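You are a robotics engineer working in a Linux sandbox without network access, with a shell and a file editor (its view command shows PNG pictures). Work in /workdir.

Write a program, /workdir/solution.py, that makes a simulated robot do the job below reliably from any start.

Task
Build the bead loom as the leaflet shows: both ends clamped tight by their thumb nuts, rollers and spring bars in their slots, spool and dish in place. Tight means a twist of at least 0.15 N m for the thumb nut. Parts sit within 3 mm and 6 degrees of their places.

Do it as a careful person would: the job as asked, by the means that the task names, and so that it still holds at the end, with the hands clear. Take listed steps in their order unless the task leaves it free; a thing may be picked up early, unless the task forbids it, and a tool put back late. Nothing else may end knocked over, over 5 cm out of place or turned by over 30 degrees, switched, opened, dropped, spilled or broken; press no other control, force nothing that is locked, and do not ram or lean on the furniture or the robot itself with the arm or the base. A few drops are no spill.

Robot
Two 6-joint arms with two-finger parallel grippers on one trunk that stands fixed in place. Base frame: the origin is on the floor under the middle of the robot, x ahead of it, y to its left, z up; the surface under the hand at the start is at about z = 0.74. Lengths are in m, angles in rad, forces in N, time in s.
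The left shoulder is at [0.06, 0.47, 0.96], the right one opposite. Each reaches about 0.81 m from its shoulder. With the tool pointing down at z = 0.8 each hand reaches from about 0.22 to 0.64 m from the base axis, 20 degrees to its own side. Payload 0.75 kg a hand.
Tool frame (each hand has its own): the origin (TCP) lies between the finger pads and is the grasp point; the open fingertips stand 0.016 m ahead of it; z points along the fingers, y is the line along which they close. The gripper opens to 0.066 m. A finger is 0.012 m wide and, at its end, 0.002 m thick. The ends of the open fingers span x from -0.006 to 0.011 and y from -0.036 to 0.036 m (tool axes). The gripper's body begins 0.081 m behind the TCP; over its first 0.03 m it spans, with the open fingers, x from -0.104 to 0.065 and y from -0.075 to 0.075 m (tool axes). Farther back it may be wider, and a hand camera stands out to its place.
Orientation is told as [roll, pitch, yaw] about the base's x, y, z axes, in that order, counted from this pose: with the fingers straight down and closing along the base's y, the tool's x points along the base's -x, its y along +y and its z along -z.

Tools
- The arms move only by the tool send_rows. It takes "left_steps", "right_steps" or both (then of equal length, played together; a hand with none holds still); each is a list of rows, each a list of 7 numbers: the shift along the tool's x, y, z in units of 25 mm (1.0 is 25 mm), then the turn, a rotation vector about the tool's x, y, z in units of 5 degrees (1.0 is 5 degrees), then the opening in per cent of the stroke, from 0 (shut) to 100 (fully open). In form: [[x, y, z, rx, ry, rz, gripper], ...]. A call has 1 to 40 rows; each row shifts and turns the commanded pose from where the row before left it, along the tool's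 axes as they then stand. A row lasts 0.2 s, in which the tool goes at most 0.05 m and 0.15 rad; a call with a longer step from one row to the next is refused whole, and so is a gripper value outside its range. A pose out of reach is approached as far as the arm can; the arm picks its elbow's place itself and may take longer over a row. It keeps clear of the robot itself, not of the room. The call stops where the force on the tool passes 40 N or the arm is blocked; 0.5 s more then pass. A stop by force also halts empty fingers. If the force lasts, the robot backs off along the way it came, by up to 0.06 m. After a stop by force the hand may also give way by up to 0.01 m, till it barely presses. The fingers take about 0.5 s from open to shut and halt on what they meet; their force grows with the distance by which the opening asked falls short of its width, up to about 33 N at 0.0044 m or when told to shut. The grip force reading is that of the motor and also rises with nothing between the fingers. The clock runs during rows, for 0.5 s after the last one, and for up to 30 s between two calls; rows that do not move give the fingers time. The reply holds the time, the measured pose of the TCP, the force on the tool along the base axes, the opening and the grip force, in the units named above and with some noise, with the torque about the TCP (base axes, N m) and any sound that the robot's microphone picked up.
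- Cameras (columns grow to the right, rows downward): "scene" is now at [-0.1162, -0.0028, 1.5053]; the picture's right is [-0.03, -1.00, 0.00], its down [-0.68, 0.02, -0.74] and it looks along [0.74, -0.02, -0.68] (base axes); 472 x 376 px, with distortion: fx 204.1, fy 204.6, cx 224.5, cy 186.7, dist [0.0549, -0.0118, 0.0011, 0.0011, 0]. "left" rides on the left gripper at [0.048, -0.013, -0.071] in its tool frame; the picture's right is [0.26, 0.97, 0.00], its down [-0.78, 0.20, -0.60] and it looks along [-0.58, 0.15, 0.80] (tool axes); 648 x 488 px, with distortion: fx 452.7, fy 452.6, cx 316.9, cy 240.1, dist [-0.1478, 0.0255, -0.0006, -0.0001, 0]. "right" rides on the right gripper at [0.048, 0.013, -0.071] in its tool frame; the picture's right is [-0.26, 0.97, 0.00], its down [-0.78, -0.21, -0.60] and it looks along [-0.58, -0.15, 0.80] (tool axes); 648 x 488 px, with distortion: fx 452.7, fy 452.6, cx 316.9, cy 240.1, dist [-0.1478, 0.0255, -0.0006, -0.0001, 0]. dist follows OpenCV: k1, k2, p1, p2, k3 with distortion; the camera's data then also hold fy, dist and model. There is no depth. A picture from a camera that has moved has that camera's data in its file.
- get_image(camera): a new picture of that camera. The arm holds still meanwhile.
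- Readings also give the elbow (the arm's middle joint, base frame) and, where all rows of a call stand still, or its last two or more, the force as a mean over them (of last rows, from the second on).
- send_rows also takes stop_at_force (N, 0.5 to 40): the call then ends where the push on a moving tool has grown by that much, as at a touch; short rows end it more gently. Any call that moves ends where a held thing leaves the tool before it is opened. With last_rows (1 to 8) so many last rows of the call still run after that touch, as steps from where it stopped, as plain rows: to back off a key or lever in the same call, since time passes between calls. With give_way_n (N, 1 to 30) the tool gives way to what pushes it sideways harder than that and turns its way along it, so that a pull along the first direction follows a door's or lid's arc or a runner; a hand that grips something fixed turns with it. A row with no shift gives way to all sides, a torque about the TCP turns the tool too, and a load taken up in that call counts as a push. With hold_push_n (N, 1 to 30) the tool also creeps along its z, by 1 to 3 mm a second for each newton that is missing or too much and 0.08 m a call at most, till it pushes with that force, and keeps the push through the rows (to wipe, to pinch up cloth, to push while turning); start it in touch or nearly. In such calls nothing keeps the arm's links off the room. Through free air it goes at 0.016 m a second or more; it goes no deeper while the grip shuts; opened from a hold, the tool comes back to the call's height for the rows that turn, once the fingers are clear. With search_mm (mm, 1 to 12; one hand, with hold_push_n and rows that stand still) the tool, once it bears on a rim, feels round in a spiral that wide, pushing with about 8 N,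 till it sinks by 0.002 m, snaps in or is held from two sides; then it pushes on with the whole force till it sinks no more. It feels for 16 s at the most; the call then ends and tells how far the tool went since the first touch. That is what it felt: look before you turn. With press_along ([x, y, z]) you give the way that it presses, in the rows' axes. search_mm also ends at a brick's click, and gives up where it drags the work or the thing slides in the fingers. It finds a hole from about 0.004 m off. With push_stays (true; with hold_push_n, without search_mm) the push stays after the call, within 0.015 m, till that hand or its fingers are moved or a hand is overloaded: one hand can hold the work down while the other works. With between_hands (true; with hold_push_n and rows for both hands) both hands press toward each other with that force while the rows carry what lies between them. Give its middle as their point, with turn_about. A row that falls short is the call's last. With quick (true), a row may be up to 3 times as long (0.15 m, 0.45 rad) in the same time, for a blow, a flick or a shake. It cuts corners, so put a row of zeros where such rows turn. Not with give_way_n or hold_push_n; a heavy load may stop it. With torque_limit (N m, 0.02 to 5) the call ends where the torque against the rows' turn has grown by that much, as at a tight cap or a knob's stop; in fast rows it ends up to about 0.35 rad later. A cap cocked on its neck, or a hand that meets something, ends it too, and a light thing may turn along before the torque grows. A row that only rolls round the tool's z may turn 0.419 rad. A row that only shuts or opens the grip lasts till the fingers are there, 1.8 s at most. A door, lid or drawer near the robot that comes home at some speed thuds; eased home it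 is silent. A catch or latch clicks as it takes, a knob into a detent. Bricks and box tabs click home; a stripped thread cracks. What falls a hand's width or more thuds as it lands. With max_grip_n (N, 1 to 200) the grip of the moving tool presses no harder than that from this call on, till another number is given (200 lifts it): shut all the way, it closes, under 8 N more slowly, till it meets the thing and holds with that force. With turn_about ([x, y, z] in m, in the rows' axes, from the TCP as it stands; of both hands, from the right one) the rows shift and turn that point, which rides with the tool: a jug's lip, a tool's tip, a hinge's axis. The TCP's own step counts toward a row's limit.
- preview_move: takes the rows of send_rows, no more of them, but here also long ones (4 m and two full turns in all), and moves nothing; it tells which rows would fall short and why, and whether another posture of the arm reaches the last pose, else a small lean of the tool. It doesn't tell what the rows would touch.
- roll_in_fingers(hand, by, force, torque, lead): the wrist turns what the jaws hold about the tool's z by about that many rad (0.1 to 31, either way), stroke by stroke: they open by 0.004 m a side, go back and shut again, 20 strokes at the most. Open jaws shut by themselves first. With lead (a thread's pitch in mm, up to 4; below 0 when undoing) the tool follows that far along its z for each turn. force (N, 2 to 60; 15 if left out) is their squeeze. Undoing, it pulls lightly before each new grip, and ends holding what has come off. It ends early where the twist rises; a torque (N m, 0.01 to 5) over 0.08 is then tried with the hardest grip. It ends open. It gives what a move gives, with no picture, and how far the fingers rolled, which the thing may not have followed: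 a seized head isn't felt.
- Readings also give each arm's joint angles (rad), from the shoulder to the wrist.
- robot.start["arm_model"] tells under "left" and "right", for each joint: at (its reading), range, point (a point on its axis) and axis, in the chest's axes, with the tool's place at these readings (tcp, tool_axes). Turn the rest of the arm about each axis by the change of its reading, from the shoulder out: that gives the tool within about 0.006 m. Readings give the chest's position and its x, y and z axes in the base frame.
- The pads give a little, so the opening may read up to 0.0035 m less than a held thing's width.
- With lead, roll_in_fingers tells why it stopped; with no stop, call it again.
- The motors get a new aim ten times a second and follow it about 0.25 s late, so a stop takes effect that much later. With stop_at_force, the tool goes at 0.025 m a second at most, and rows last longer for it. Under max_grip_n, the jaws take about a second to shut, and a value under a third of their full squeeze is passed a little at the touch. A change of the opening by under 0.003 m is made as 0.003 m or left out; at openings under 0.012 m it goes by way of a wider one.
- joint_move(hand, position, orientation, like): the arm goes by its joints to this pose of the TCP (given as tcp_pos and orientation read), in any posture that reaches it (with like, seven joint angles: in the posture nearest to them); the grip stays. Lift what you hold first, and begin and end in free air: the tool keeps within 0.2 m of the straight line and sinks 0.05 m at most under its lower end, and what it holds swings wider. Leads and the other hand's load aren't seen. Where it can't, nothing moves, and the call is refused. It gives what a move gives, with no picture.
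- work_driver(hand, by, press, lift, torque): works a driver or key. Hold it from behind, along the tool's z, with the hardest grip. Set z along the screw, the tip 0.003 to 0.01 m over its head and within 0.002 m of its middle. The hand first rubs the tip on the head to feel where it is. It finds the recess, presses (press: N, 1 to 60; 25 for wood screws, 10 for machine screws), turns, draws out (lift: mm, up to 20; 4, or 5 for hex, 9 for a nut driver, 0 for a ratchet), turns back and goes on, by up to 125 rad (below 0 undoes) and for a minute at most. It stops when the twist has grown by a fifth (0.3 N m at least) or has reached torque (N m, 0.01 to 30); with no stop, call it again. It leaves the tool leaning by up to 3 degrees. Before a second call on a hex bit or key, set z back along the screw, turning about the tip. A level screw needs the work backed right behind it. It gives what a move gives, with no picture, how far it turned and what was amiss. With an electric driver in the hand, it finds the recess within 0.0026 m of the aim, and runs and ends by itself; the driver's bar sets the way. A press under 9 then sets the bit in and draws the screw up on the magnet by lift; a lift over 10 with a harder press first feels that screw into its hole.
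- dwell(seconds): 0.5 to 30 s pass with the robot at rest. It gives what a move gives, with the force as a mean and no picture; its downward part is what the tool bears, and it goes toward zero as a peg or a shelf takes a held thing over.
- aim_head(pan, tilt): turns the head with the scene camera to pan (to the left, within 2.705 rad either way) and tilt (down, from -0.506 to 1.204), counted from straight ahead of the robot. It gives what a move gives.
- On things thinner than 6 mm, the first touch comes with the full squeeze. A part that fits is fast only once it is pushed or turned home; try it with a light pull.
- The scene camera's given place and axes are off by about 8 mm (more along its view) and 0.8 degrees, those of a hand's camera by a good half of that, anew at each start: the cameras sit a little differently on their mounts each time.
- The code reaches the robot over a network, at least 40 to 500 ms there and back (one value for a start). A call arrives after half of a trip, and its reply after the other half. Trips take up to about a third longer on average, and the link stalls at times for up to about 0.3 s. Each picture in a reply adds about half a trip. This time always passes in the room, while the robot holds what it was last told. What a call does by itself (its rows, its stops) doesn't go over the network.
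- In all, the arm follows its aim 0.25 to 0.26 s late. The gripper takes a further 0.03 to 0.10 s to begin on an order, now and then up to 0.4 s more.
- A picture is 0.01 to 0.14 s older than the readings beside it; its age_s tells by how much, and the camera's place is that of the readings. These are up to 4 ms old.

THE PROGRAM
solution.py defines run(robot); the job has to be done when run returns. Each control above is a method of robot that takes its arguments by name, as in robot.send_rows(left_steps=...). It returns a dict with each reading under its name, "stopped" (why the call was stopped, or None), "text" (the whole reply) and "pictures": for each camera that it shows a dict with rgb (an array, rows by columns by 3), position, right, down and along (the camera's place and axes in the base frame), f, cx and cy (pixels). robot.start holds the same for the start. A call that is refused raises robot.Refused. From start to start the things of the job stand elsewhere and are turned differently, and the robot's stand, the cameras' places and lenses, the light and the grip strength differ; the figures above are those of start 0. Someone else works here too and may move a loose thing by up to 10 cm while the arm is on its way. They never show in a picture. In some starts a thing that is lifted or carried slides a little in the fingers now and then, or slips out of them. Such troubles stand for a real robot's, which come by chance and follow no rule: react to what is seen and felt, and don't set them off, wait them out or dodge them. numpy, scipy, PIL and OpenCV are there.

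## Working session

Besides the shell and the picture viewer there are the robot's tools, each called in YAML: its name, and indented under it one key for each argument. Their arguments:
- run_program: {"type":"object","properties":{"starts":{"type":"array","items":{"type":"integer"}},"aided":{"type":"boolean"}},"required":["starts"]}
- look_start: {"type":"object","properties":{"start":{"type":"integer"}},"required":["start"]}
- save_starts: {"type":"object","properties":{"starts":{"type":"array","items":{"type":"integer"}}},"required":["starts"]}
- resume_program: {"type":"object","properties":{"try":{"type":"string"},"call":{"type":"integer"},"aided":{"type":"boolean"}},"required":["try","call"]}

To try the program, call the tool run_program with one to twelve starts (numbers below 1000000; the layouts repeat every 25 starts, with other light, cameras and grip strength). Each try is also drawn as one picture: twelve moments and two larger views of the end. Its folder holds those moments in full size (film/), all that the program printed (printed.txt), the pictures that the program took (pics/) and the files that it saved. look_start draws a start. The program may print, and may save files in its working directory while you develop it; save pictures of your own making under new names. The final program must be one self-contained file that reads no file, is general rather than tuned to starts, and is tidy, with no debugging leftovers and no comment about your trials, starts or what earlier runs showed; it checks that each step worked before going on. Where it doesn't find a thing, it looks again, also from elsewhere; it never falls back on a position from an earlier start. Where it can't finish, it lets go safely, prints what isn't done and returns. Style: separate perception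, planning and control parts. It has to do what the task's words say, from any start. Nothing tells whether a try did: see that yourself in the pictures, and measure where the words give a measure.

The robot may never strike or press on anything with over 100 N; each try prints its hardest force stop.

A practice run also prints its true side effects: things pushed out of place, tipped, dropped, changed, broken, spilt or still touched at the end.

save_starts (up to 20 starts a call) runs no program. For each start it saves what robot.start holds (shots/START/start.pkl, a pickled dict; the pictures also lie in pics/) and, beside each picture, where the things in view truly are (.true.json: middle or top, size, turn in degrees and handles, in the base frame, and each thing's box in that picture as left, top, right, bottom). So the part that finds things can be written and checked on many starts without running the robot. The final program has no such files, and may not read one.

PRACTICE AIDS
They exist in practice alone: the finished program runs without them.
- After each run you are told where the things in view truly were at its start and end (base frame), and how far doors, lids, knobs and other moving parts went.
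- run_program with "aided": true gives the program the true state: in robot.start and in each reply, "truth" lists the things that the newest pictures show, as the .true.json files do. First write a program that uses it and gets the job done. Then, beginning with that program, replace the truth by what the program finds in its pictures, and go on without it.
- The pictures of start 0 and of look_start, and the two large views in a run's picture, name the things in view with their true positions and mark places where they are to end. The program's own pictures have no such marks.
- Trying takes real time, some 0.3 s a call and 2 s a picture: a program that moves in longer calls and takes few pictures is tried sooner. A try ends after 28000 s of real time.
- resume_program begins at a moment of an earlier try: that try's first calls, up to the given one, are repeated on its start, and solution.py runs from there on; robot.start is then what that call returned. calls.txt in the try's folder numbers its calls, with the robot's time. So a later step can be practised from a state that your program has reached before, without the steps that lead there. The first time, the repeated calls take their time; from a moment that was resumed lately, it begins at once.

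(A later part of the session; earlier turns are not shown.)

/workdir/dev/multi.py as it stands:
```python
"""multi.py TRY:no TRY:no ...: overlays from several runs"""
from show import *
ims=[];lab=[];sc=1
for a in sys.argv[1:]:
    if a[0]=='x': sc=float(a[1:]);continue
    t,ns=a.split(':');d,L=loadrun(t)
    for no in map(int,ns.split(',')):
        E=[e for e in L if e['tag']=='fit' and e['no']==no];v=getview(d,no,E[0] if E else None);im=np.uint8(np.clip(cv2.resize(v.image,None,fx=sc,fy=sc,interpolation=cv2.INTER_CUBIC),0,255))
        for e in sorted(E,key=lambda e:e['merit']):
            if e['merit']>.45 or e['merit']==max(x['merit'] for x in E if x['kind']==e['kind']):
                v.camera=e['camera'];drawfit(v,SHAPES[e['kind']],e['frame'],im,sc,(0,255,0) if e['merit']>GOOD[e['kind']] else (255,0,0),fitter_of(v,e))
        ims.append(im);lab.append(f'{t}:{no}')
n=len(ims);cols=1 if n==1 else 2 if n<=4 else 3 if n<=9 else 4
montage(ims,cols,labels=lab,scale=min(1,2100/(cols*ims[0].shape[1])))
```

run_program:
  starts: [54,57,60,61,62,64,65,66,67,68]

```text
start 54: the program ran to its end; ended at 1409 s after 592 calls; force stops 0; side effects: none; picture: runs/033_start54/film.png
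truly, at the start (base frame, m): bead loom board middle [0.478, 0.11, 0.763], turned 91.0 degrees; bead loom end middle [0.346, 0.377, 0.771], turned 3.0 degrees; warp roller middle [0.63, 0.406, 0.756], turned -78.0 degrees; spring bar middle [0.638, 0.369, 0.755], turned -78.0 degrees; bead loom end middle [0.415, -0.258, 0.771], turned -20.0 degrees; warp roller middle [0.646, 0.332, 0.756], turned -78.0 degrees; spring bar middle [0.654, 0.295, 0.755], turned -78.0 degrees; bead dish middle [0.649, -0.2, 0.751], turned -82.0 degrees; warp spool middle [0.549, -0.137, 0.757], turned -74.0 degrees; thumb nut middle [0.577, 0.066, 0.747], turned -142.0 degrees; thumb nut middle [0.513, -0.217, 0.747], turned 148.0 degrees
truly, at the end (base frame, m): bead loom board middle [0.406, 0.077, 0.763], turned 51.0 degrees; bead loom end middle [0.469, 0.156, 0.791], turned 51.0 degrees; warp roller middle [0.316, -0.036, 0.79], turned -129.0 degrees; spring bar middle [0.475, 0.164, 0.816], turned -129.0 degrees; bead loom end middle [0.342, -0.003, 0.791], turned -129.0 degrees; warp roller middle [0.496, 0.189, 0.79], turned -129.0 degrees; spring bar middle [0.335, -0.011, 0.816], turned -129.0 degrees; bead dish middle [0.426, 0.061, 0.764], turned -100.0 degrees; warp spool middle [0.378, 0.099, 0.777], turned -63.0 degrees; thumb nut middle [0.446, 0.126, 0.777], turned -123.0 degrees; thumb nut middle [0.366, 0.027, 0.777], turned 138.0 degrees; loom peg middle [0.469, -0.688, 0.776], turned -90.0 degrees; roller rest middle [0.641, 0.353, 0.752], turned -77.0 degrees; loom peg middle [0.513, -0.688, 0.776], turned -90.0 degrees; loom peg middle [0.469, -0.732, 0.776], turned -90.0 degrees
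546 1336s SETBACK no room to put the dish down
592 1409s finished

start 57: the program ran to its end; ended at 1188 s after 544 calls; force stops 0; side effects: none; picture: runs/033_start57/film.png
truly, at the start (base frame, m): bead loom board middle [0.444, 0.067, 0.763], turned -21.0 degrees; bead loom end middle [0.452, 0.323, 0.771], turned -60.0 degrees; warp roller middle [0.61, 0.342, 0.756], turned -90.0 degrees; spring bar middle [0.61, 0.304, 0.755], turned -90.0 degrees; bead loom end middle [0.405, -0.13, 0.771], turned -52.0 degrees; warp roller middle [0.61, 0.266, 0.756], turned -90.0 degrees; spring bar middle [0.61, 0.228, 0.755], turned -90.0 degrees; bead dish middle [0.606, -0.294, 0.751], turned -108.0 degrees; warp spool middle [0.567, -0.179, 0.757], turned 56.0 degrees; thumb nut middle [0.498, -0.164, 0.747], turned 46.0 degrees; thumb nut middle [0.478, -0.315, 0.747], turned 145.0 degrees
truly, at the end (base frame, m): bead loom board middle [0.408, 0.063, 0.763], turned 29.0 degrees; bead loom end middle [0.319, 0.014, 0.791], turned -151.0 degrees; warp roller middle [0.282, -0.006, 0.79], turned -151.0 degrees; spring bar middle [0.311, 0.009, 0.816], turned -150.0 degrees; bead loom end middle [0.498, 0.113, 0.791], turned 29.0 degrees; warp roller middle [0.534, 0.133, 0.79], turned -151.0 degrees; spring bar middle [0.507, 0.117, 0.816], turned -151.0 degrees; bead dish middle [0.421, 0.041, 0.764], turned -69.0 degrees; warp spool middle [0.391, 0.094, 0.777], turned 78.0 degrees; thumb nut middle [0.352, 0.032, 0.777], turned 124.0 degrees; thumb nut middle [0.464, 0.094, 0.777], turned 28.0 degrees; roller rest middle [0.607, 0.286, 0.752], turned -90.0 degrees
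477 1059s SETBACK the spool isn't where it was
544 1187s finished

start 60: the program ran to its end; ended at 1071 s after 537 calls; force stops 0; side effects: none; picture: runs/033_start60/film.png
truly, at the start (base frame, m): bead loom board middle [0.47, 0.079, 0.763], turned -167.0 degrees; bead loom end middle [0.488, 0.318, 0.771], turned 176.0 degrees; warp roller middle [0.619, 0.389, 0.756], turned -100.0 degrees; spring bar middle [0.613, 0.352, 0.755], turned -100.0 degrees; bead loom end middle [0.365, -0.283, 0.771], turned -121.0 degrees; warp roller middle [0.606, 0.314, 0.756], turned -100.0 degrees; spring bar middle [0.6, 0.277, 0.755], turned -100.0 degrees; bead dish middle [0.531, -0.221, 0.751], turned 53.0 degrees; warp spool middle [0.634, -0.207, 0.757], turned -23.0 degrees; thumb nut middle [0.502, -0.05, 0.747], turned -62.0 degrees; thumb nut middle [0.495, -0.299, 0.747], turned 55.0 degrees; roller rest middle [0.609, 0.332, 0.752], turned -100.0 degrees
truly, at the end (base frame, m): bead loom board middle [0.436, 0.075, 0.763], turned -140.0 degrees; bead loom end middle [0.358, 0.009, 0.791], turned -140.0 degrees; warp roller middle [0.547, 0.167, 0.79], turned -140.0 degrees; spring bar middle [0.351, 0.002, 0.816], turned -140.0 degrees; bead loom end middle [0.514, 0.141, 0.791], turned 40.0 degrees; warp roller middle [0.327, -0.018, 0.79], turned -140.0 degrees; spring bar middle [0.522, 0.147, 0.816], turned -141.0 degrees; bead dish middle [0.419, 0.095, 0.764], turned 143.0 degrees; warp spool middle [0.459, 0.048, 0.777], turned 17.0 degrees; thumb nut middle [0.485, 0.116, 0.777], turned -5.0 degrees; thumb nut middle [0.387, 0.034, 0.777], turned 62.0 degrees; roller rest middle [0.608, 0.334, 0.752], turned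 -99.0 degrees
537 1071s finished

start 61: the program ran to its end; ended at 1328 s after 591 calls; force stops 0; side effects: none; picture: runs/033_start61/film.png
truly, at the start (base frame, m): bead loom board middle [0.437, -0.05, 0.763], turned -166.0 degrees; bead loom end middle [0.346, 0.211, 0.771], turned -125.0 degrees; warp roller middle [0.579, 0.314, 0.756], turned -78.0 degrees; spring bar middle [0.587, 0.277, 0.755], turned -78.0 degrees; bead loom end middle [0.291, -0.264, 0.771], turned 15.0 degrees; warp roller middle [0.594, 0.24, 0.756], turned -78.0 degrees; spring bar middle [0.602, 0.203, 0.755], turned -78.0 degrees; bead dish middle [0.686, -0.343, 0.751], turned 30.0 degrees; warp spool middle [0.656, -0.216, 0.757], turned -167.0 degrees; thumb nut middle [0.46, -0.233, 0.747], turned 82.0 degrees; thumb nut middle [0.618, -0.348, 0.747], turned 55.0 degrees; roller rest middle [0.591, 0.258, 0.752], turned -78.0 degrees
truly, at the end (base frame, m): bead loom board middle [0.391, 0.057, 0.763], turned -149.0 degrees; bead loom end middle [0.479, 0.109, 0.791], turned 32.0 degrees; warp roller middle [0.268, -0.017, 0.79], turned -149.0 degrees; spring bar middle [0.301, 0.034, 0.776], turned -154.0 degrees; bead loom end middle [0.304, 0.004, 0.791], turned -149.0 degrees; warp roller middle [0.515, 0.131, 0.79], turned -148.0 degrees; spring bar middle [0.295, -0.002, 0.816], turned -149.0 degrees; bead dish middle [0.686, -0.343, 0.751], turned 30.0 degrees; warp spool middle [0.656, -0.216, 0.757], turned -167.0 degrees; thumb nut middle [0.336, 0.024, 0.777], turned 42.0 degrees; thumb nut middle [0.446, 0.09, 0.777], turned 82.0 degrees; roller rest middle [0.59, 0.26, 0.752], turned -79.0 degrees
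155 267s SETBACK the end isn't seen between the fingers
489 1059s SETBACK the left arm was stopped: stopped in row 17 (left hand): the held thing left the tool; the c
569 1190s SETBACK the bar or its place is out of reach
573 1217s SETBACK the bar or its place is out of reach
577 1245s SETBACK the bar or its place is out of reach
581 1272s SETBACK the bar or its place is out of reach
585 1298s SETBACK the bar or its place is out of reach
not done: bar, spool, dish
591 1328s finished

start 62: the program ran to its end; ended at 1123 s after 554 calls; force stops 0; side effects: none; picture: runs/033_start62/film.png
truly, at the start (base frame, m): bead loom board middle [0.518, 0.057, 0.763], turned -10.0 degrees; bead loom end middle [0.369, 0.263, 0.771], turned 29.0 degrees; warp roller middle [0.587, 0.358, 0.756], turned -115.0 degrees; spring bar middle [0.57, 0.324, 0.755], turned -115.0 degrees; bead loom end middle [0.431, -0.241, 0.771], turned -99.0 degrees; warp roller middle [0.554, 0.289, 0.756], turned -115.0 degrees; spring bar middle [0.538, 0.255, 0.755], turned -115.0 degrees; bead dish middle [0.562, -0.182, 0.751], turned -4.0 degrees; warp spool middle [0.609, -0.246, 0.757], turned -71.0 degrees; thumb nut middle [0.642, -0.115, 0.747], turned 11.0 degrees; thumb nut middle [0.544, -0.324, 0.747], turned 83.0 degrees; roller rest middle [0.562, 0.306, 0.752], turned -115.0 degrees
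truly, at the end (base frame, m): bead loom board middle [0.404, 0.043, 0.763], turned 38.0 degrees; bead loom end middle [0.324, -0.021, 0.791], turned -142.0 degrees; warp roller middle [0.517, 0.132, 0.79], turned -141.0 degrees; spring bar middle [0.492, 0.112, 0.816], turned -141.0 degrees; bead loom end middle [0.484, 0.106, 0.791], turned 39.0 degrees; warp roller middle [0.291, -0.047, 0.79], turned -142.0 degrees; spring bar middle [0.316, -0.027, 0.816], turned -142.0 degrees; bead dish middle [0.42, 0.022, 0.764], turned 24.0 degrees; warp spool middle [0.381, 0.071, 0.777], turned -32.0 degrees; thumb nut middle [0.454, 0.083, 0.777], turned 15.0 degrees; thumb nut middle [0.353, 0.003, 0.777], turned 68.0 degrees; roller rest middle [0.56, 0.307, 0.752], turned -113.0 degrees
554 1123s finished

start 64: the program ran to its end; ended at 1083 s after 488 calls; force stops 0; side effects: none; picture: runs/033_start64/film.png
truly, at the start (base frame, m): bead loom board middle [0.433, -0.026, 0.763], turned 16.0 degrees; bead loom end middle [0.329, 0.218, 0.771], turned 167.0 degrees; warp roller middle [0.537, 0.283, 0.756], turned -69.0 degrees; spring bar middle [0.551, 0.247, 0.755], turned -69.0 degrees; bead loom end middle [0.336, -0.225, 0.771], turned -114.0 degrees; warp roller middle [0.565, 0.211, 0.756], turned -69.0 degrees; spring bar middle [0.578, 0.176, 0.755], turned -69.0 degrees; bead dish middle [0.601, -0.3, 0.751], turned 117.0 degrees; warp spool middle [0.656, -0.19, 0.757], turned 106.0 degrees; thumb nut middle [0.554, -0.179, 0.747], turned -95.0 degrees; thumb nut middle [0.434, -0.316, 0.747], turned -160.0 degrees; roller rest middle [0.558, 0.229, 0.752], turned -69.0 degrees
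truly, at the end (base frame, m): bead loom board middle [0.359, 0.071, 0.763], turned 60.0 degrees; bead loom end middle [0.409, 0.16, 0.791], turned 60.0 degrees; warp roller middle [0.288, -0.054, 0.79], turned -119.0 degrees; spring bar middle [0.415, 0.168, 0.816], turned -120.0 degrees; bead loom end middle [0.308, -0.018, 0.791], turned -119.0 degrees; warp roller middle [0.431, 0.196, 0.79], turned -120.0 degrees; spring bar middle [0.304, -0.026, 0.816], turned -119.0 degrees; bead dish middle [0.382, 0.059, 0.764], turned -172.0 degrees; warp spool middle [0.327, 0.089, 0.777], turned 117.0 degrees; thumb nut middle [0.391, 0.127, 0.777], turned -88.0 degrees; thumb nut middle [0.327, 0.015, 0.777], turned -149.0 degrees; roller rest middle [0.554, 0.233, 0.752], turned -69.0 degrees
488 1082s finished

start 65: the program ran to its end; ended at 814 s after 431 calls; force stops 0; side effects: none; picture: runs/033_start65/film.png
truly, at the start (base frame, m): bead loom board middle [0.35, 0.072, 0.763], turned -105.0 degrees; bead loom end middle [0.522, 0.362, 0.771], turned 27.0 degrees; warp roller middle [0.616, 0.264, 0.756], turned -103.0 degrees; spring bar middle [0.608, 0.227, 0.755], turned -103.0 degrees; bead loom end middle [0.466, -0.277, 0.771], turned -81.0 degrees; warp roller middle [0.599, 0.19, 0.756], turned -103.0 degrees; spring bar middle [0.591, 0.153, 0.755], turned -103.0 degrees; bead dish middle [0.699, -0.227, 0.751], turned -143.0 degrees; warp spool middle [0.537, -0.162, 0.757], turned 25.0 degrees; thumb nut middle [0.482, -0.128, 0.747], turned -81.0 degrees; thumb nut middle [0.561, -0.319, 0.747], turned 39.0 degrees; roller rest middle [0.603, 0.208, 0.752], turned -103.0 degrees
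truly, at the end (base frame, m): bead loom board middle [0.355, 0.08, 0.763], turned -110.0 degrees; bead loom end middle [0.39, 0.176, 0.791], turned 70.0 degrees; warp roller middle [0.405, 0.214, 0.79], turned -110.0 degrees; spring bar middle [0.394, 0.184, 0.816], turned -110.0 degrees; bead loom end middle [0.321, -0.016, 0.791], turned -110.0 degrees; warp roller middle [0.306, -0.056, 0.79], turned -110.0 degrees; spring bar middle [0.318, -0.026, 0.816], turned -111.0 degrees; bead dish middle [0.331, 0.089, 0.764], turned -122.0 degrees; warp spool middle [0.389, 0.067, 0.777], turned 55.0 degrees; thumb nut middle [0.377, 0.14, 0.777], turned -23.0 degrees; thumb nut middle [0.334, 0.019, 0.777], turned 55.0 degrees; roller rest middle [0.601, 0.209, 0.752], turned -101.0 degrees
431 814s finished

start 66: the program ran to its end; ended at 1391 s after 592 calls; force stops 0; side effects: none; picture: runs/033_start66/film.png
truly, at the start (base frame, m): bead loom board middle [0.412, 0.02, 0.763], turned 26.0 degrees; bead loom end middle [0.35, 0.323, 0.771], turned -131.0 degrees; warp roller middle [0.543, 0.359, 0.756], turned -86.0 degrees; spring bar middle [0.546, 0.321, 0.755], turned -86.0 degrees; bead loom end middle [0.328, -0.332, 0.771], turned 42.0 degrees; warp roller middle [0.548, 0.283, 0.756], turned -86.0 degrees; spring bar middle [0.551, 0.246, 0.755], turned -86.0 degrees; bead dish middle [0.666, -0.268, 0.751], turned 90.0 degrees; warp spool middle [0.649, -0.107, 0.757], turned -45.0 degrees; thumb nut middle [0.448, -0.185, 0.747], turned -84.0 degrees; thumb nut middle [0.607, -0.26, 0.747], turned 132.0 degrees
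truly, at the end (base frame, m): bead loom board middle [0.378, 0.046, 0.763], turned 37.0 degrees; bead loom end middle [0.297, -0.016, 0.791], turned -143.0 degrees; warp roller middle [0.263, -0.041, 0.79], turned -143.0 degrees; spring bar middle [0.289, -0.022, 0.816], turned -143.0 degrees; bead loom end middle [0.459, 0.107, 0.791], turned 38.0 degrees; warp roller middle [0.493, 0.132, 0.79], turned -142.0 degrees; spring bar middle [0.467, 0.113, 0.816], turned -142.0 degrees; bead dish middle [0.394, 0.025, 0.764], turned 137.0 degrees; warp spool middle [0.356, 0.074, 0.777], turned 42.0 degrees; thumb nut middle [0.327, 0.007, 0.777], turned -97.0 degrees; thumb nut middle [0.429, 0.085, 0.777], turned 32.0 degrees; roller rest middle [0.541, 0.304, 0.752], turned -85.0 degrees
385 1027s SETBACK the left arm was stopped: stopped in row 9 (left hand): the held thing left the tool; the co
592 1391s finished

start 67: the program ran to its end; ended at 1144 s after 537 calls; force stops 0; side effects: none; picture: runs/033_start67/film.png
truly, at the start (base frame, m): bead loom board middle [0.48, 0.07, 0.763], turned -2.0 degrees; bead loom end middle [0.32, 0.225, 0.771], turned 39.0 degrees; warp roller middle [0.55, 0.305, 0.756], turned -65.0 degrees; spring bar middle [0.566, 0.271, 0.755], turned -65.0 degrees; bead loom end middle [0.458, -0.12, 0.771], turned 176.0 degrees; warp roller middle [0.582, 0.236, 0.756], turned -65.0 degrees; spring bar middle [0.598, 0.202, 0.755], turned -65.0 degrees; bead dish middle [0.626, -0.334, 0.751], turned -149.0 degrees; warp spool middle [0.502, -0.211, 0.757], turned 1.0 degrees; thumb nut middle [0.566, -0.169, 0.747], turned -97.0 degrees; thumb nut middle [0.452, -0.252, 0.747], turned 134.0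 degrees; roller rest middle [0.574, 0.253, 0.752], turned -65.0 degrees
truly, at the end (base frame, m): bead loom board middle [0.36, 0.13, 0.763], turned -61.0 degrees; bead loom end middle [0.311, 0.22, 0.791], turned 119.0 degrees; warp roller middle [0.429, 0.004, 0.79], turned -61.0 degrees; spring bar middle [0.306, 0.228, 0.816], turned -61.0 degrees; bead loom end middle [0.409, 0.041, 0.791], turned -61.0 degrees; warp roller middle [0.29, 0.256, 0.79], turned -61.0 degrees; spring bar middle [0.414, 0.032, 0.816], turned 119.0 degrees; bead dish middle [0.337, 0.118, 0.765], turned -101.0 degrees; warp spool middle [0.391, 0.147, 0.777], turned -70.0 degrees; thumb nut middle [0.391, 0.074, 0.777], turned 137.0 degrees; thumb nut middle [0.329, 0.186, 0.777], turned 52.0 degrees; roller rest middle [0.575, 0.247, 0.752], turned -65.0 degrees
258 548s SETBACK the nut isn't where it was
276 594s SETBACK the nut isn't where it was
537 1144s finished

start 68: the program ran to its end; ended at 1243 s after 611 calls; force stops 0; side effects: none; picture: runs/033_start68/film.png
truly, at the start (base frame, m): bead loom board middle [0.412, 0.126, 0.763], turned -172.0 degrees; bead loom end middle [0.257, 0.354, 0.771], turned 46.0 degrees; warp roller middle [0.616, 0.412, 0.756], turned -118.0 degrees; spring bar middle [0.598, 0.378, 0.755], turned -118.0 degrees; bead loom end middle [0.355, -0.123, 0.771], turned 76.0 degrees; warp roller middle [0.58, 0.345, 0.756], turned -118.0 degrees; spring bar middle [0.561, 0.311, 0.755], turned -118.0 degrees; bead dish middle [0.715, -0.249, 0.751], turned 120.0 degrees; warp spool middle [0.64, -0.083, 0.757], turned 68.0 degrees; thumb nut middle [0.509, -0.099, 0.747], turned -177.0 degrees; thumb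 nut middle [0.656, -0.144, 0.747], turned -144.0 degrees; loom peg middle [0.469, -0.738, 0.776], turned -90.0 degrees; loom peg middle [0.469, -0.782, 0.776], turned -90.0 degrees; loom peg middle [0.513, -0.738, 0.776], turned -90.0 degrees; loom peg middle [0.513, -0.782, 0.776], turned -90.0 degrees; loom peg middle [0.557, -0.738, 0.776], turned -90.0 degrees
truly, at the end (base frame, m): bead loom board middle [0.413, 0.077, 0.763], turned -143.0 degrees; bead loom end middle [0.332, 0.015, 0.791], turned -143.0 degrees; warp roller middle [0.299, -0.011, 0.79], turned -143.0 degrees; spring bar middle [0.324, 0.008, 0.816], turned -143.0 degrees; bead loom end middle [0.494, 0.138, 0.791], turned 37.0 degrees; warp roller middle [0.528, 0.163, 0.79], turned -143.0 degrees; spring bar middle [0.502, 0.144, 0.816], turned -143.0 degrees; bead dish middle [0.398, 0.098, 0.764], turned -154.0 degrees; warp spool middle [0.435, 0.048, 0.777], turned 125.0 degrees; thumb nut middle [0.362, 0.038, 0.777], turned 169.0 degrees; thumb nut middle [0.464, 0.116, 0.777], turned -127.0 degrees; roller rest middle [0.586, 0.361, 0.752], turned -118.0 degrees
65 133s SETBACK the board isn't where it was
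350 789s SETBACK the fingers slid off the nut
473 1042s SETBACK the end isn't where it was
611 1243s finished
```

```bash
cd /workdir; ls runs/033_start61 | head; awk '$1>=470' runs/033_start61/log.txt | grep -vE "^\S+ \S+ +(go|fit [0-9]+ (bar) +m0\.[0-4])" | cut -c1-170 | head -90
```

```text
calls.txt
film
film.png
log.pkl
log.txt
pics
printed.txt
solution.py
473 1034s RELEASE left roller[522.1 128.  789.7]
475 1036s   grip 25.0 -> 24.6 0.0 [526.05 125.04 802.88]
476 1038s CONFIRM left roller[521.3 128.8 789.5]
478 1040s   fit 478 end  m0.82 e0.82 p0.84 s0.84 [ 0.05 -0.04 -0.29  0.   -0.16  0.01]
478 1040s   fit 478 roller  m0.72 e0.79 p0.55 s0.78 [ 0.16 -0.58 -0.78 -1.15 -0.68 -0.18]
478 1040s CHECKPOINT
478 1040s CARRY_OUT left bar[593.9 274.5 755.4]->bar[300.6  -1.5 814.3] cost 0.6 lean 0
478 1040s TAKE left bar[593.9 274.5 755.4] 
480 1044s   fit 480 bar  m0.56 e0.56 p0.67 s0.81 [-3.68  2.52  0.92  0.02 -0.11  0.48]
487 1052s   grip 0.0 -> 10.7 27.0 [597.31 277.13 771.3 ]
487 1052s LIFT left bar[590.2 277.1 755.9]
488 1053s BRING left bar[300.6  -1.5 814.3]
489 1059s send_rows {} stopped: stopped in row 17 (left hand): the held thing left the tool; the commanded pose is now the measured one ["left joints allow a turn about t
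489 1059s SETBACK the left arm was stopped: stopped in row 17 (left hand): the held thing left the tool; the commanded pose is now the measured one
489 1059s RECOVER
491 1061s   grip 10.0 -> 10.0 0.2 [301.46  17.64 948.56]
493 1063s joint_move {'hand': 'left'} stopped: None 
493 1063s CHECKPOINT
493 1063s SEARCH 
495 1064s   fit 495 end  m0.65 e0.91 p0.83 s0.06 [ 0.65 -0.67 -0.02  0.16 -0.32  0.27]
495 1064s   fit 495 end  m0.76 e0.76 p0.74 s0.89 [-2.22  1.76 -0.36 -0.19  0.12 -1.01]
495 1064s   fit 495 bar  m0.71 e0.71 p0.61 s1.00 [ 3.25 -5.17 -3.24 -7.68 -9.25 56.25]
495 1064s   fit 495 bar  m0.72 e0.74 p0.60 s1.00 [ 3.23 -5.13 -3.05 -9.61 11.23 24.99]
495 1064s   fit 495 bar  m0.68 e0.69 p0.60 s1.00 [  3.21  -5.23  -3.33 -10.23   4.77  -4.42]
495 1064s   fit 495 bar  m0.70 e0.74 p0.74 s0.38 [  3.86  -8.65 -13.24 -14.99   5.82 -35.78]
503 1084s   fit 499 bar  m0.56 e0.60 p0.56 s1.00 [ -0.84  -2.17  -2.21  -3.45  -2.06 -64.27]
503 1084s   fit 497 bar  m0.56 e0.66 p0.50 s1.00 [-0.63 -0.45  1.36  0.28 -7.08 54.5 ]
503 1084s   fit 501 bar  m0.51 e0.55 p0.56 s0.84 [ 2.46 -1.78 -2.7   0.68 -0.06 54.27]
503 1084s   fit 503 bar  m0.50 e0.50 p0.62 s0.87 [ -3.43   2.05   1.77 -10.24   7.45  49.24]
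503 1084s   fit 497 bar  m0.56 e0.66 p0.50 s1.00 [-0.48 -0.35  1.7   2.36 -6.73 24.39]
503 1084s   fit 501 bar  m0.54 e0.64 p0.49 s0.85 [-1.47 -0.05  3.09 -5.99  0.59 22.37]
503 1084s   fit 497 bar  m0.58 e0.68 p0.51 s1.00 [-0.45 -0.31  1.75 -1.98  6.31 -5.44]
503 1084s   fit 499 bar  m0.53 e0.59 p0.54 s1.00 [-0.81 -2.09 -2.01 -4.53  1.44 -4.4 ]
503 1084s   fit 501 bar  m0.61 e0.67 p0.55 s0.86 [-0.88 -0.81  2.31  1.23 -6.69 -5.7 ]
503 1084s   fit 503 bar  m0.72 e0.72 p0.64 s0.50 [-0.5   4.51 -7.03  2.95 -0.97 -4.28]
503 1084s   fit 497 bar  m0.57 e0.66 p0.51 s1.00 [ -0.55  -0.42   1.43   5.7   -5.68 -35.11]
503 1084s   fit 499 bar  m0.55 e0.60 p0.55 s1.00 [ -0.86  -1.84  -1.42  -2.94  -1.12 -34.37]
503 1084s   fit 501 bar  m0.58 e0.63 p0.56 s0.86 [ -1.38  -0.73   3.54  -0.79   0.7  -35.11]
503 1084s   fit 503 bar  m0.54 e0.60 p0.54 s0.88 [ -1.45  -0.55   2.28  -4.79   3.47 -35.92]
503 1084s CHECKPOINT
503 1084s CARRY_OUT left bar[605.2 202.  755.9]->bar[299.7  -0.9 815.6] cost 1.3 lean 15
503 1084s TAKE left bar[605.2 202.  755.9] 
505 1101s   fit 505 bar  m0.73 e0.73 p0.77 s0.81 [ 1.72 -1.64  0.19 -0.02  0.09 -0.9 ]
510 1107s   grip 0.0 -> 10.7 26.9 [615.4  200.38 768.21]
510 1107s LIFT left bar[606.9 200.3 755.2]
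511 1109s BRING left bar[299.7  -0.9 815.6]
513 1115s   fit 513 bar held m0.52 e0.52 p0.72 s0.94 [ 0.9  -0.05 -1.77  0.04 -0.39  0.13]
513 1115s   fit 513 end  m0.74 e0.75 p0.75 s0.45 [ 0.1  -0.03  0.32 -0.21  0.05  0.02]
516 1117s   fit 516 bar held m0.49 e0.49 p0.77 s0.95 [ 0.78 -0.07 -1.56 -0.14  1.52 -0.48]
516 1117s INSERT left bar[299.8  -0.9 816.3] 
537 1147s BRING left bar[299.8  -0.9 816.3]
539 1149s   fit 539 bar held m0.58 e0.58 p0.72 s0.95 [ 0.57 -0.3  -1.37 -0.11  2.06 -0.36]
539 1149s   fit 539 end  m0.74 e0.77 p0.80 s0.40 [ 0.47 -1.33 -0.04 -0.12  0.11  0.4 ]
542 1152s   fit 542 bar held m0.56 e0.56 p0.77 s0.93 [-0.29  0.04  0.34  0.11 -0.49  0.33]
542 1152s INSERT left bar[300.3  -2.4 815.9] 
564 1184s RELEASE left bar[298.   -1.  819.2]
566 1187s   grip 19.8 -> 19.7 0.2 [303.49  -9.57 828.5 ]
567 1188s CONFIRM left bar[300.3  -2.4 815.9]
569 1190s   fit 569 end  m0.81 e0.81 p0.78 s0.78 [ 0.38 -0.51 -0.64 -0.12  0.09  0.12]
569 1190s   fit 569 bar  m0.66 e0.66 p0.71 s0.78 [-0.68 -0.5   0.59 -0.03 -0.02 -0.42]
569 1190s CHECKPOINT
569 1190s SETBACK the bar or its place is out of reach
569 1190s RECOVER
571 1215s   grip 66.0 -> 65.8 0.1 [259.16  38.21 920.49]
573 1217s joint_move {'hand': 'left'} stopped: None 
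573 1217s CHECKPOINT
573 1217s SETBACK the bar or its place is out of reach
573 1217s RECOVER
575 1243s   grip 66.0 -> 65.8 0.0 [259.59  38.11 921.32]
577 1245s joint_move {'hand': 'left'} stopped: None 
577 1245s CHECKPOINT
577 1245s SETBACK the bar or its place is out of reach
577 1245s RECOVER
579 1270s   grip 66.0 -> 65.8 0.1 [259.79  37.71 922.33]
581 1272s joint_move {'hand': 'left'} stopped: None 
581 1272s CHECKPOINT
581 1272s SETBACK the bar or its place is out of reach
581 1272s RECOVER
583 1296s   grip 66.0 -> 65.8 0.0 [259.57  37.8  923.33]
585 1298s joint_move {'hand': 'left'} stopped: None 
585 1298s CHECKPOINT
585 1298s SETBACK the bar or its place is out of reach
585 1298s RECOVER
587 1322s   grip 66.0 -> 65.8 0.1 [259.46  38.09 924.23]
589 1323s joint_move {'hand': 'left'} stopped: None 
591 1328s finished
```

View /workdir/runs/033_start61/film.png

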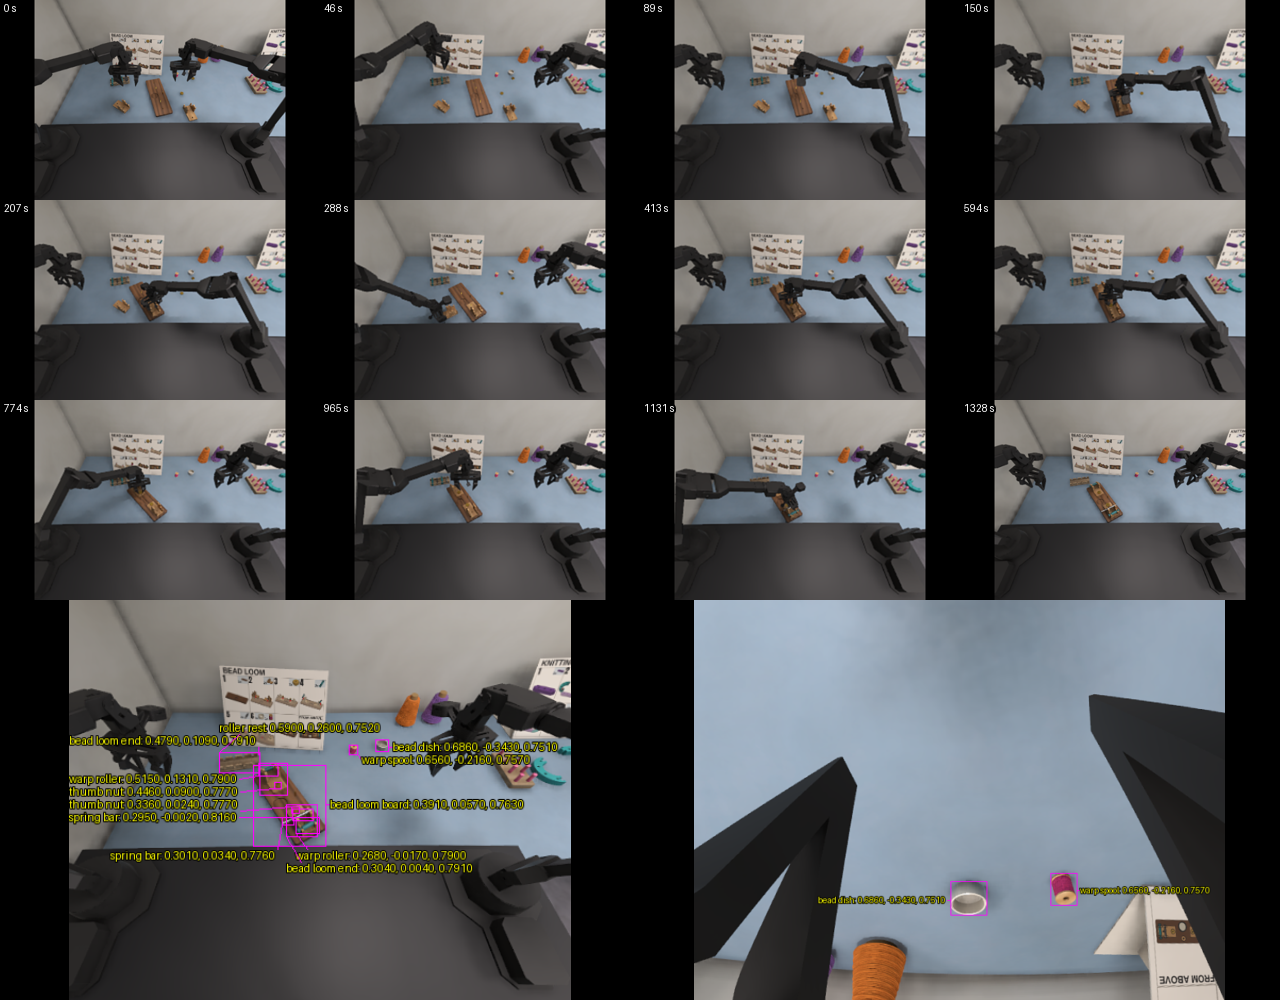

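```bash
cd /workdir/dev; python multi.py 033_start61:495,497,499,501,503,513,516,542,569; awk '$1>=516 && $1<=564' ../runs/033_start61/log.txt | cut -c1-140
```

```text
516 1117s   fit 516 bar held m0.49 e0.49 p0.77 s0.95 [ 0.78 -0.07 -1.56 -0.14  1.52 -0.48]
516 1117s INSERT left bar[299.8  -0.9 816.3] 
517 1119s   go l [304.72 -10.39 839.97] err [-0.38 -0.24 -1.71  0.24  0.13  0.03] F [0.2, -2.1, 1.5] w10.7
518 1120s   go l [305.81 -11.71 839.29] err [ 0.7  -1.56  8.31 -0.46 -0.27 -0.  ] F [-0.2, 1.9, 11.8] w10.7
519 1121s   go l [304.84 -10.49 844.75] err [-0.26 -0.33  1.47 -0.16 -0.02 -0.28] F [2.7, -4.1, -5.0] w10.7
520 1123s   go l [303.86  -9.02 839.64] err [-1.25  1.13  3.89 -0.22 -0.31 -0.01] F [0.5, 1.4, 4.8] w10.7
521 1124s   go l [303.37  -8.62 842.34] err [-1.79  2.13 -1.3   0.45  0.12 -0.18] F [-2.6, 6.5, -0.2] w10.7
522 1125s   go l [305.35 -11.45 839.62] err [ 0.19 -0.7   6.28 -0.12 -0.03  0.32] F [-3.8, 7.6, 5.0] w10.7
523 1126s   go l [305.09 -10.11 843.89] err [-0.53 -0.63  0.27  0.12  0.13  0.29] F [2.5, -5.4, -4.5] w10.7
524 1128s   go l [304.68 -10.03 839.45] err [-0.94 -0.55  4.56 -0.22 -0.11  0.05] F [0.3, -0.6, 5.6] w10.7
525 1130s   go l [304.81  -9.49 844.28] err [ 0.73  0.84  0.83 -0.21  0.27 -0.17] F [1.1, -1.8, -6.0] w10.7
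526 1131s   go l [305.05 -10.93 839.43] err [ 0.97 -0.6   4.15 -0.17 -0.28 -0.03] F [-2.7, 6.9, 1.6] w10.7
527 1132s   go l [304.63 -10.2  839.67] err [-1.48  0.6  -3.76  0.34  0.17 -0.31] F [-4.2, 8.5, 0.1] w10.7
528 1134s   go l [305.92 -12.24 839.58] err [-0.2  -1.44  8.91 -0.36 -0.01  0.  ] F [-3.3, 4.0, 9.4] w10.7
529 1135s   go l [305.63  -9.69 843.92] err [ 0.88 -0.83  0.34 -0.   -0.04 -0.08] F [4.7, -10.2, -6.0] w10.7
530 1137s   go l [303.64  -8.56 838.99] err [-1.12  0.29  4.07  0.21 -0.05 -0.26] F [-1.3, 1.5, 4.5] w10.7
531 1138s   go l [305.72 -10.6  840.47] err [ 1.3   0.86 -2.52  0.29  0.16  0.02] F [-5.2, 7.8, 1.2] w10.7
532 1139s   go l [305.67 -12.02 839.46] err [ 1.25 -0.57  7.99 -0.39 -0.14  0.43] F [0.3, -0.8, 8.6] w10.7
533 1141s   go l [306.52  -8.96 840.85] err [-0.08  0.65 -2.61 -0.14  0.06  0.18] F [3.9, -8.9, -4.6] w10.7
534 1142s   go l [304.36  -8.25 835.83] err [-2.23  1.36  3.98  0.13  0.26 -0.33] F [-1.5, 1.1, 4.9] w10.7
535 1144s   go l [304.01  -9.25 841.92] err [ 0.48  0.26  2.09 -0.13 -0.24  0.08] F [5.4, -9.7, -3.4] w10.7
536 1146s   go l [303.07  -8.73 836.81] err [-0.46  0.77  3.89  0.06 -0.01 -0.05] F [-1.1, 3.4, 3.6] w10.7
537 1147s   go l [304.03  -9.76 864.56] err [-1.07  0.39 -2.13  0.19  0.03  0.06] F [0.8, -1.3, -6.0] w10.7
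537 1147s BRING left bar[299.8  -0.9 816.3]
538 1149s   go l [278.08 -12.52 877.29] err [-2.03 -2.37  0.61 -0.08  0.1  -0.53] F [5.4, -9.9, -2.4] w10.7
539 1149s   fit 539 bar held m0.58 e0.58 p0.72 s0.95 [ 0.57 -0.3  -1.37 -0.11  2.06 -0.36]
539 1149s   fit 539 end  m0.74 e0.77 p0.80 s0.40 [ 0.47 -1.33 -0.04 -0.12  0.11  0.4 ]
540 1151s   go l [304.65  -7.03 866.65] err [-1.56  4.95  1.07  0.79  0.25  0.17] F [-3.3, 8.0, 0.6] w10.7
541 1152s   go l [305.49 -10.89 848.09] err [-0.72  1.09  0.52  0.61  0.41  0.18] F [0.2, -1.1, 2.9] w10.7
542 1152s   fit 542 bar held m0.56 e0.56 p0.77 s0.93 [-0.29  0.04  0.34  0.11 -0.49  0.33]
542 1152s INSERT left bar[300.3  -2.4 815.9] 
543 1153s   go l [306.16 -10.94 840.98] err [0.07 0.77 0.27 0.19 0.18 0.2 ] F [0.2, -0.9, 3.4] w10.7
544 1154s   go l [305.91 -12.76 838.86] err [-0.18 -1.05  6.88 -0.36 -0.13  0.22] F [-2.7, 2.1, 13.9] w10.7
545 1156s   go l [307.17 -13.99 844.99] err [ 1.08 -2.29  2.13 -0.49 -0.27 -0.13] F [1.1, -2.0, -6.0] w10.7
546 1158s   go l [305.83 -13.16 839.08] err [-0.26 -1.46  3.08 -0.39 -0.09  0.09] F [-0.2, 0.0, 7.4] w10.7
547 1159s   go l [306.46 -13.54 843.84] err [ 0.31 -1.24  0.76 -0.11  0.11 -0.01] F [-0.4, -1.6, -5.6] w10.7
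548 1162s   go l [306.6  -14.05 838.97] err [ 0.46 -1.75  4.13 -0.45 -0.31  0.14] F [0.0, -2.9, 12.1] w10.7
549 1163s   go l [306.7  -10.43 842.53] err [ 0.1   0.6  -0.44  0.03  0.19  0.06] F [3.3, -8.3, -5.1] w10.7
550 1165s   go l [304.89 -11.36 839.05] err [-1.72 -0.32  5.52 -0.27 -0.27  0.04] F [-4.5, 7.5, 12.5] w10.7
551 1166s   go l [305.52 -12.33 839.16] err [ 0.45 -0.44 -3.89  0.28  0.04  0.02] F [-5.9, 10.4, 7.6] w10.7
552 1167s   go l [306.35 -14.14 838.6 ] err [ 1.28 -2.26  8.44 -0.54 -0.19 -0.02] F [-1.9, 2.0, 16.5] w10.7
553 1168s   go l [306.71 -13.02 843.41] err [-0.39 -0.67  0.81 -0.09 -0.12  0.23] F [1.9, -3.6, -5.2] w10.7
554 1170s   go l [305.42 -11.7  839.44] err [-1.68  0.65  5.03 -0.03  0.06 -0.3 ] F [-2.3, 3.2, 9.4] w10.7
555 1172s   go l [307.   -10.32 845.98] err [ 1.26  0.09  2.54 -0.28 -0.09 -0.15] F [4.5, -9.6, -3.4] w10.7
556 1174s   go l [306.59  -9.5  841.72] err [ 0.85  0.91  4.75  0.04 -0.15 -0.25] F [-1.2, 2.6, 7.3] w10.7
557 1175s   go l [304.58 -11.48 840.92] err [-0.83  1.53 -4.81  0.58  0.31 -0.02] F [-4.3, 7.7, -0.2] w10.7
558 1176s   go l [306.57 -13.59 839.12] err [ 1.16 -0.58  7.21 -0.11 -0.09  0.12] F [0.8, -0.8, 8.9] w10.7
559 1177s   go l [307.28 -10.72 843.73] err [-0.3   0.44  0.61 -0.07 -0.07 -0.01] F [3.7, -7.5, -4.6] w10.7
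560 1179s   go l [307.51 -10.21 841.83] err [-0.07  0.95  7.1  -0.01  0.03 -0.01] F [-0.4, 0.0, 7.0] w10.7
561 1180s   go l [306.67  -9.46 844.61] err [ 2.15  1.6  -1.23  0.18  0.15 -0.15] F [3.9, -6.7, -5.0] w10.7
562 1182s   go l [303.6   -9.36 837.49] err [-0.92  1.7   1.88  0.72  0.33  0.18] F [-0.9, 2.5, 3.3] w10.7
563 1183s   go l [303.48  -9.31 829.88] err [-1.04  1.75  1.4   0.82  0.37  0.04] F [-1.8, 4.7, 4.8] w10.7
564 1184s   go l [303.82 -10.35 828.95] err [-0.7   0.71  6.73  0.39  0.09  0.07] F [-3.9, 7.2, 15.5] w10.7
564 1184s RELEASE left bar[298.   -1.  819.2]
```

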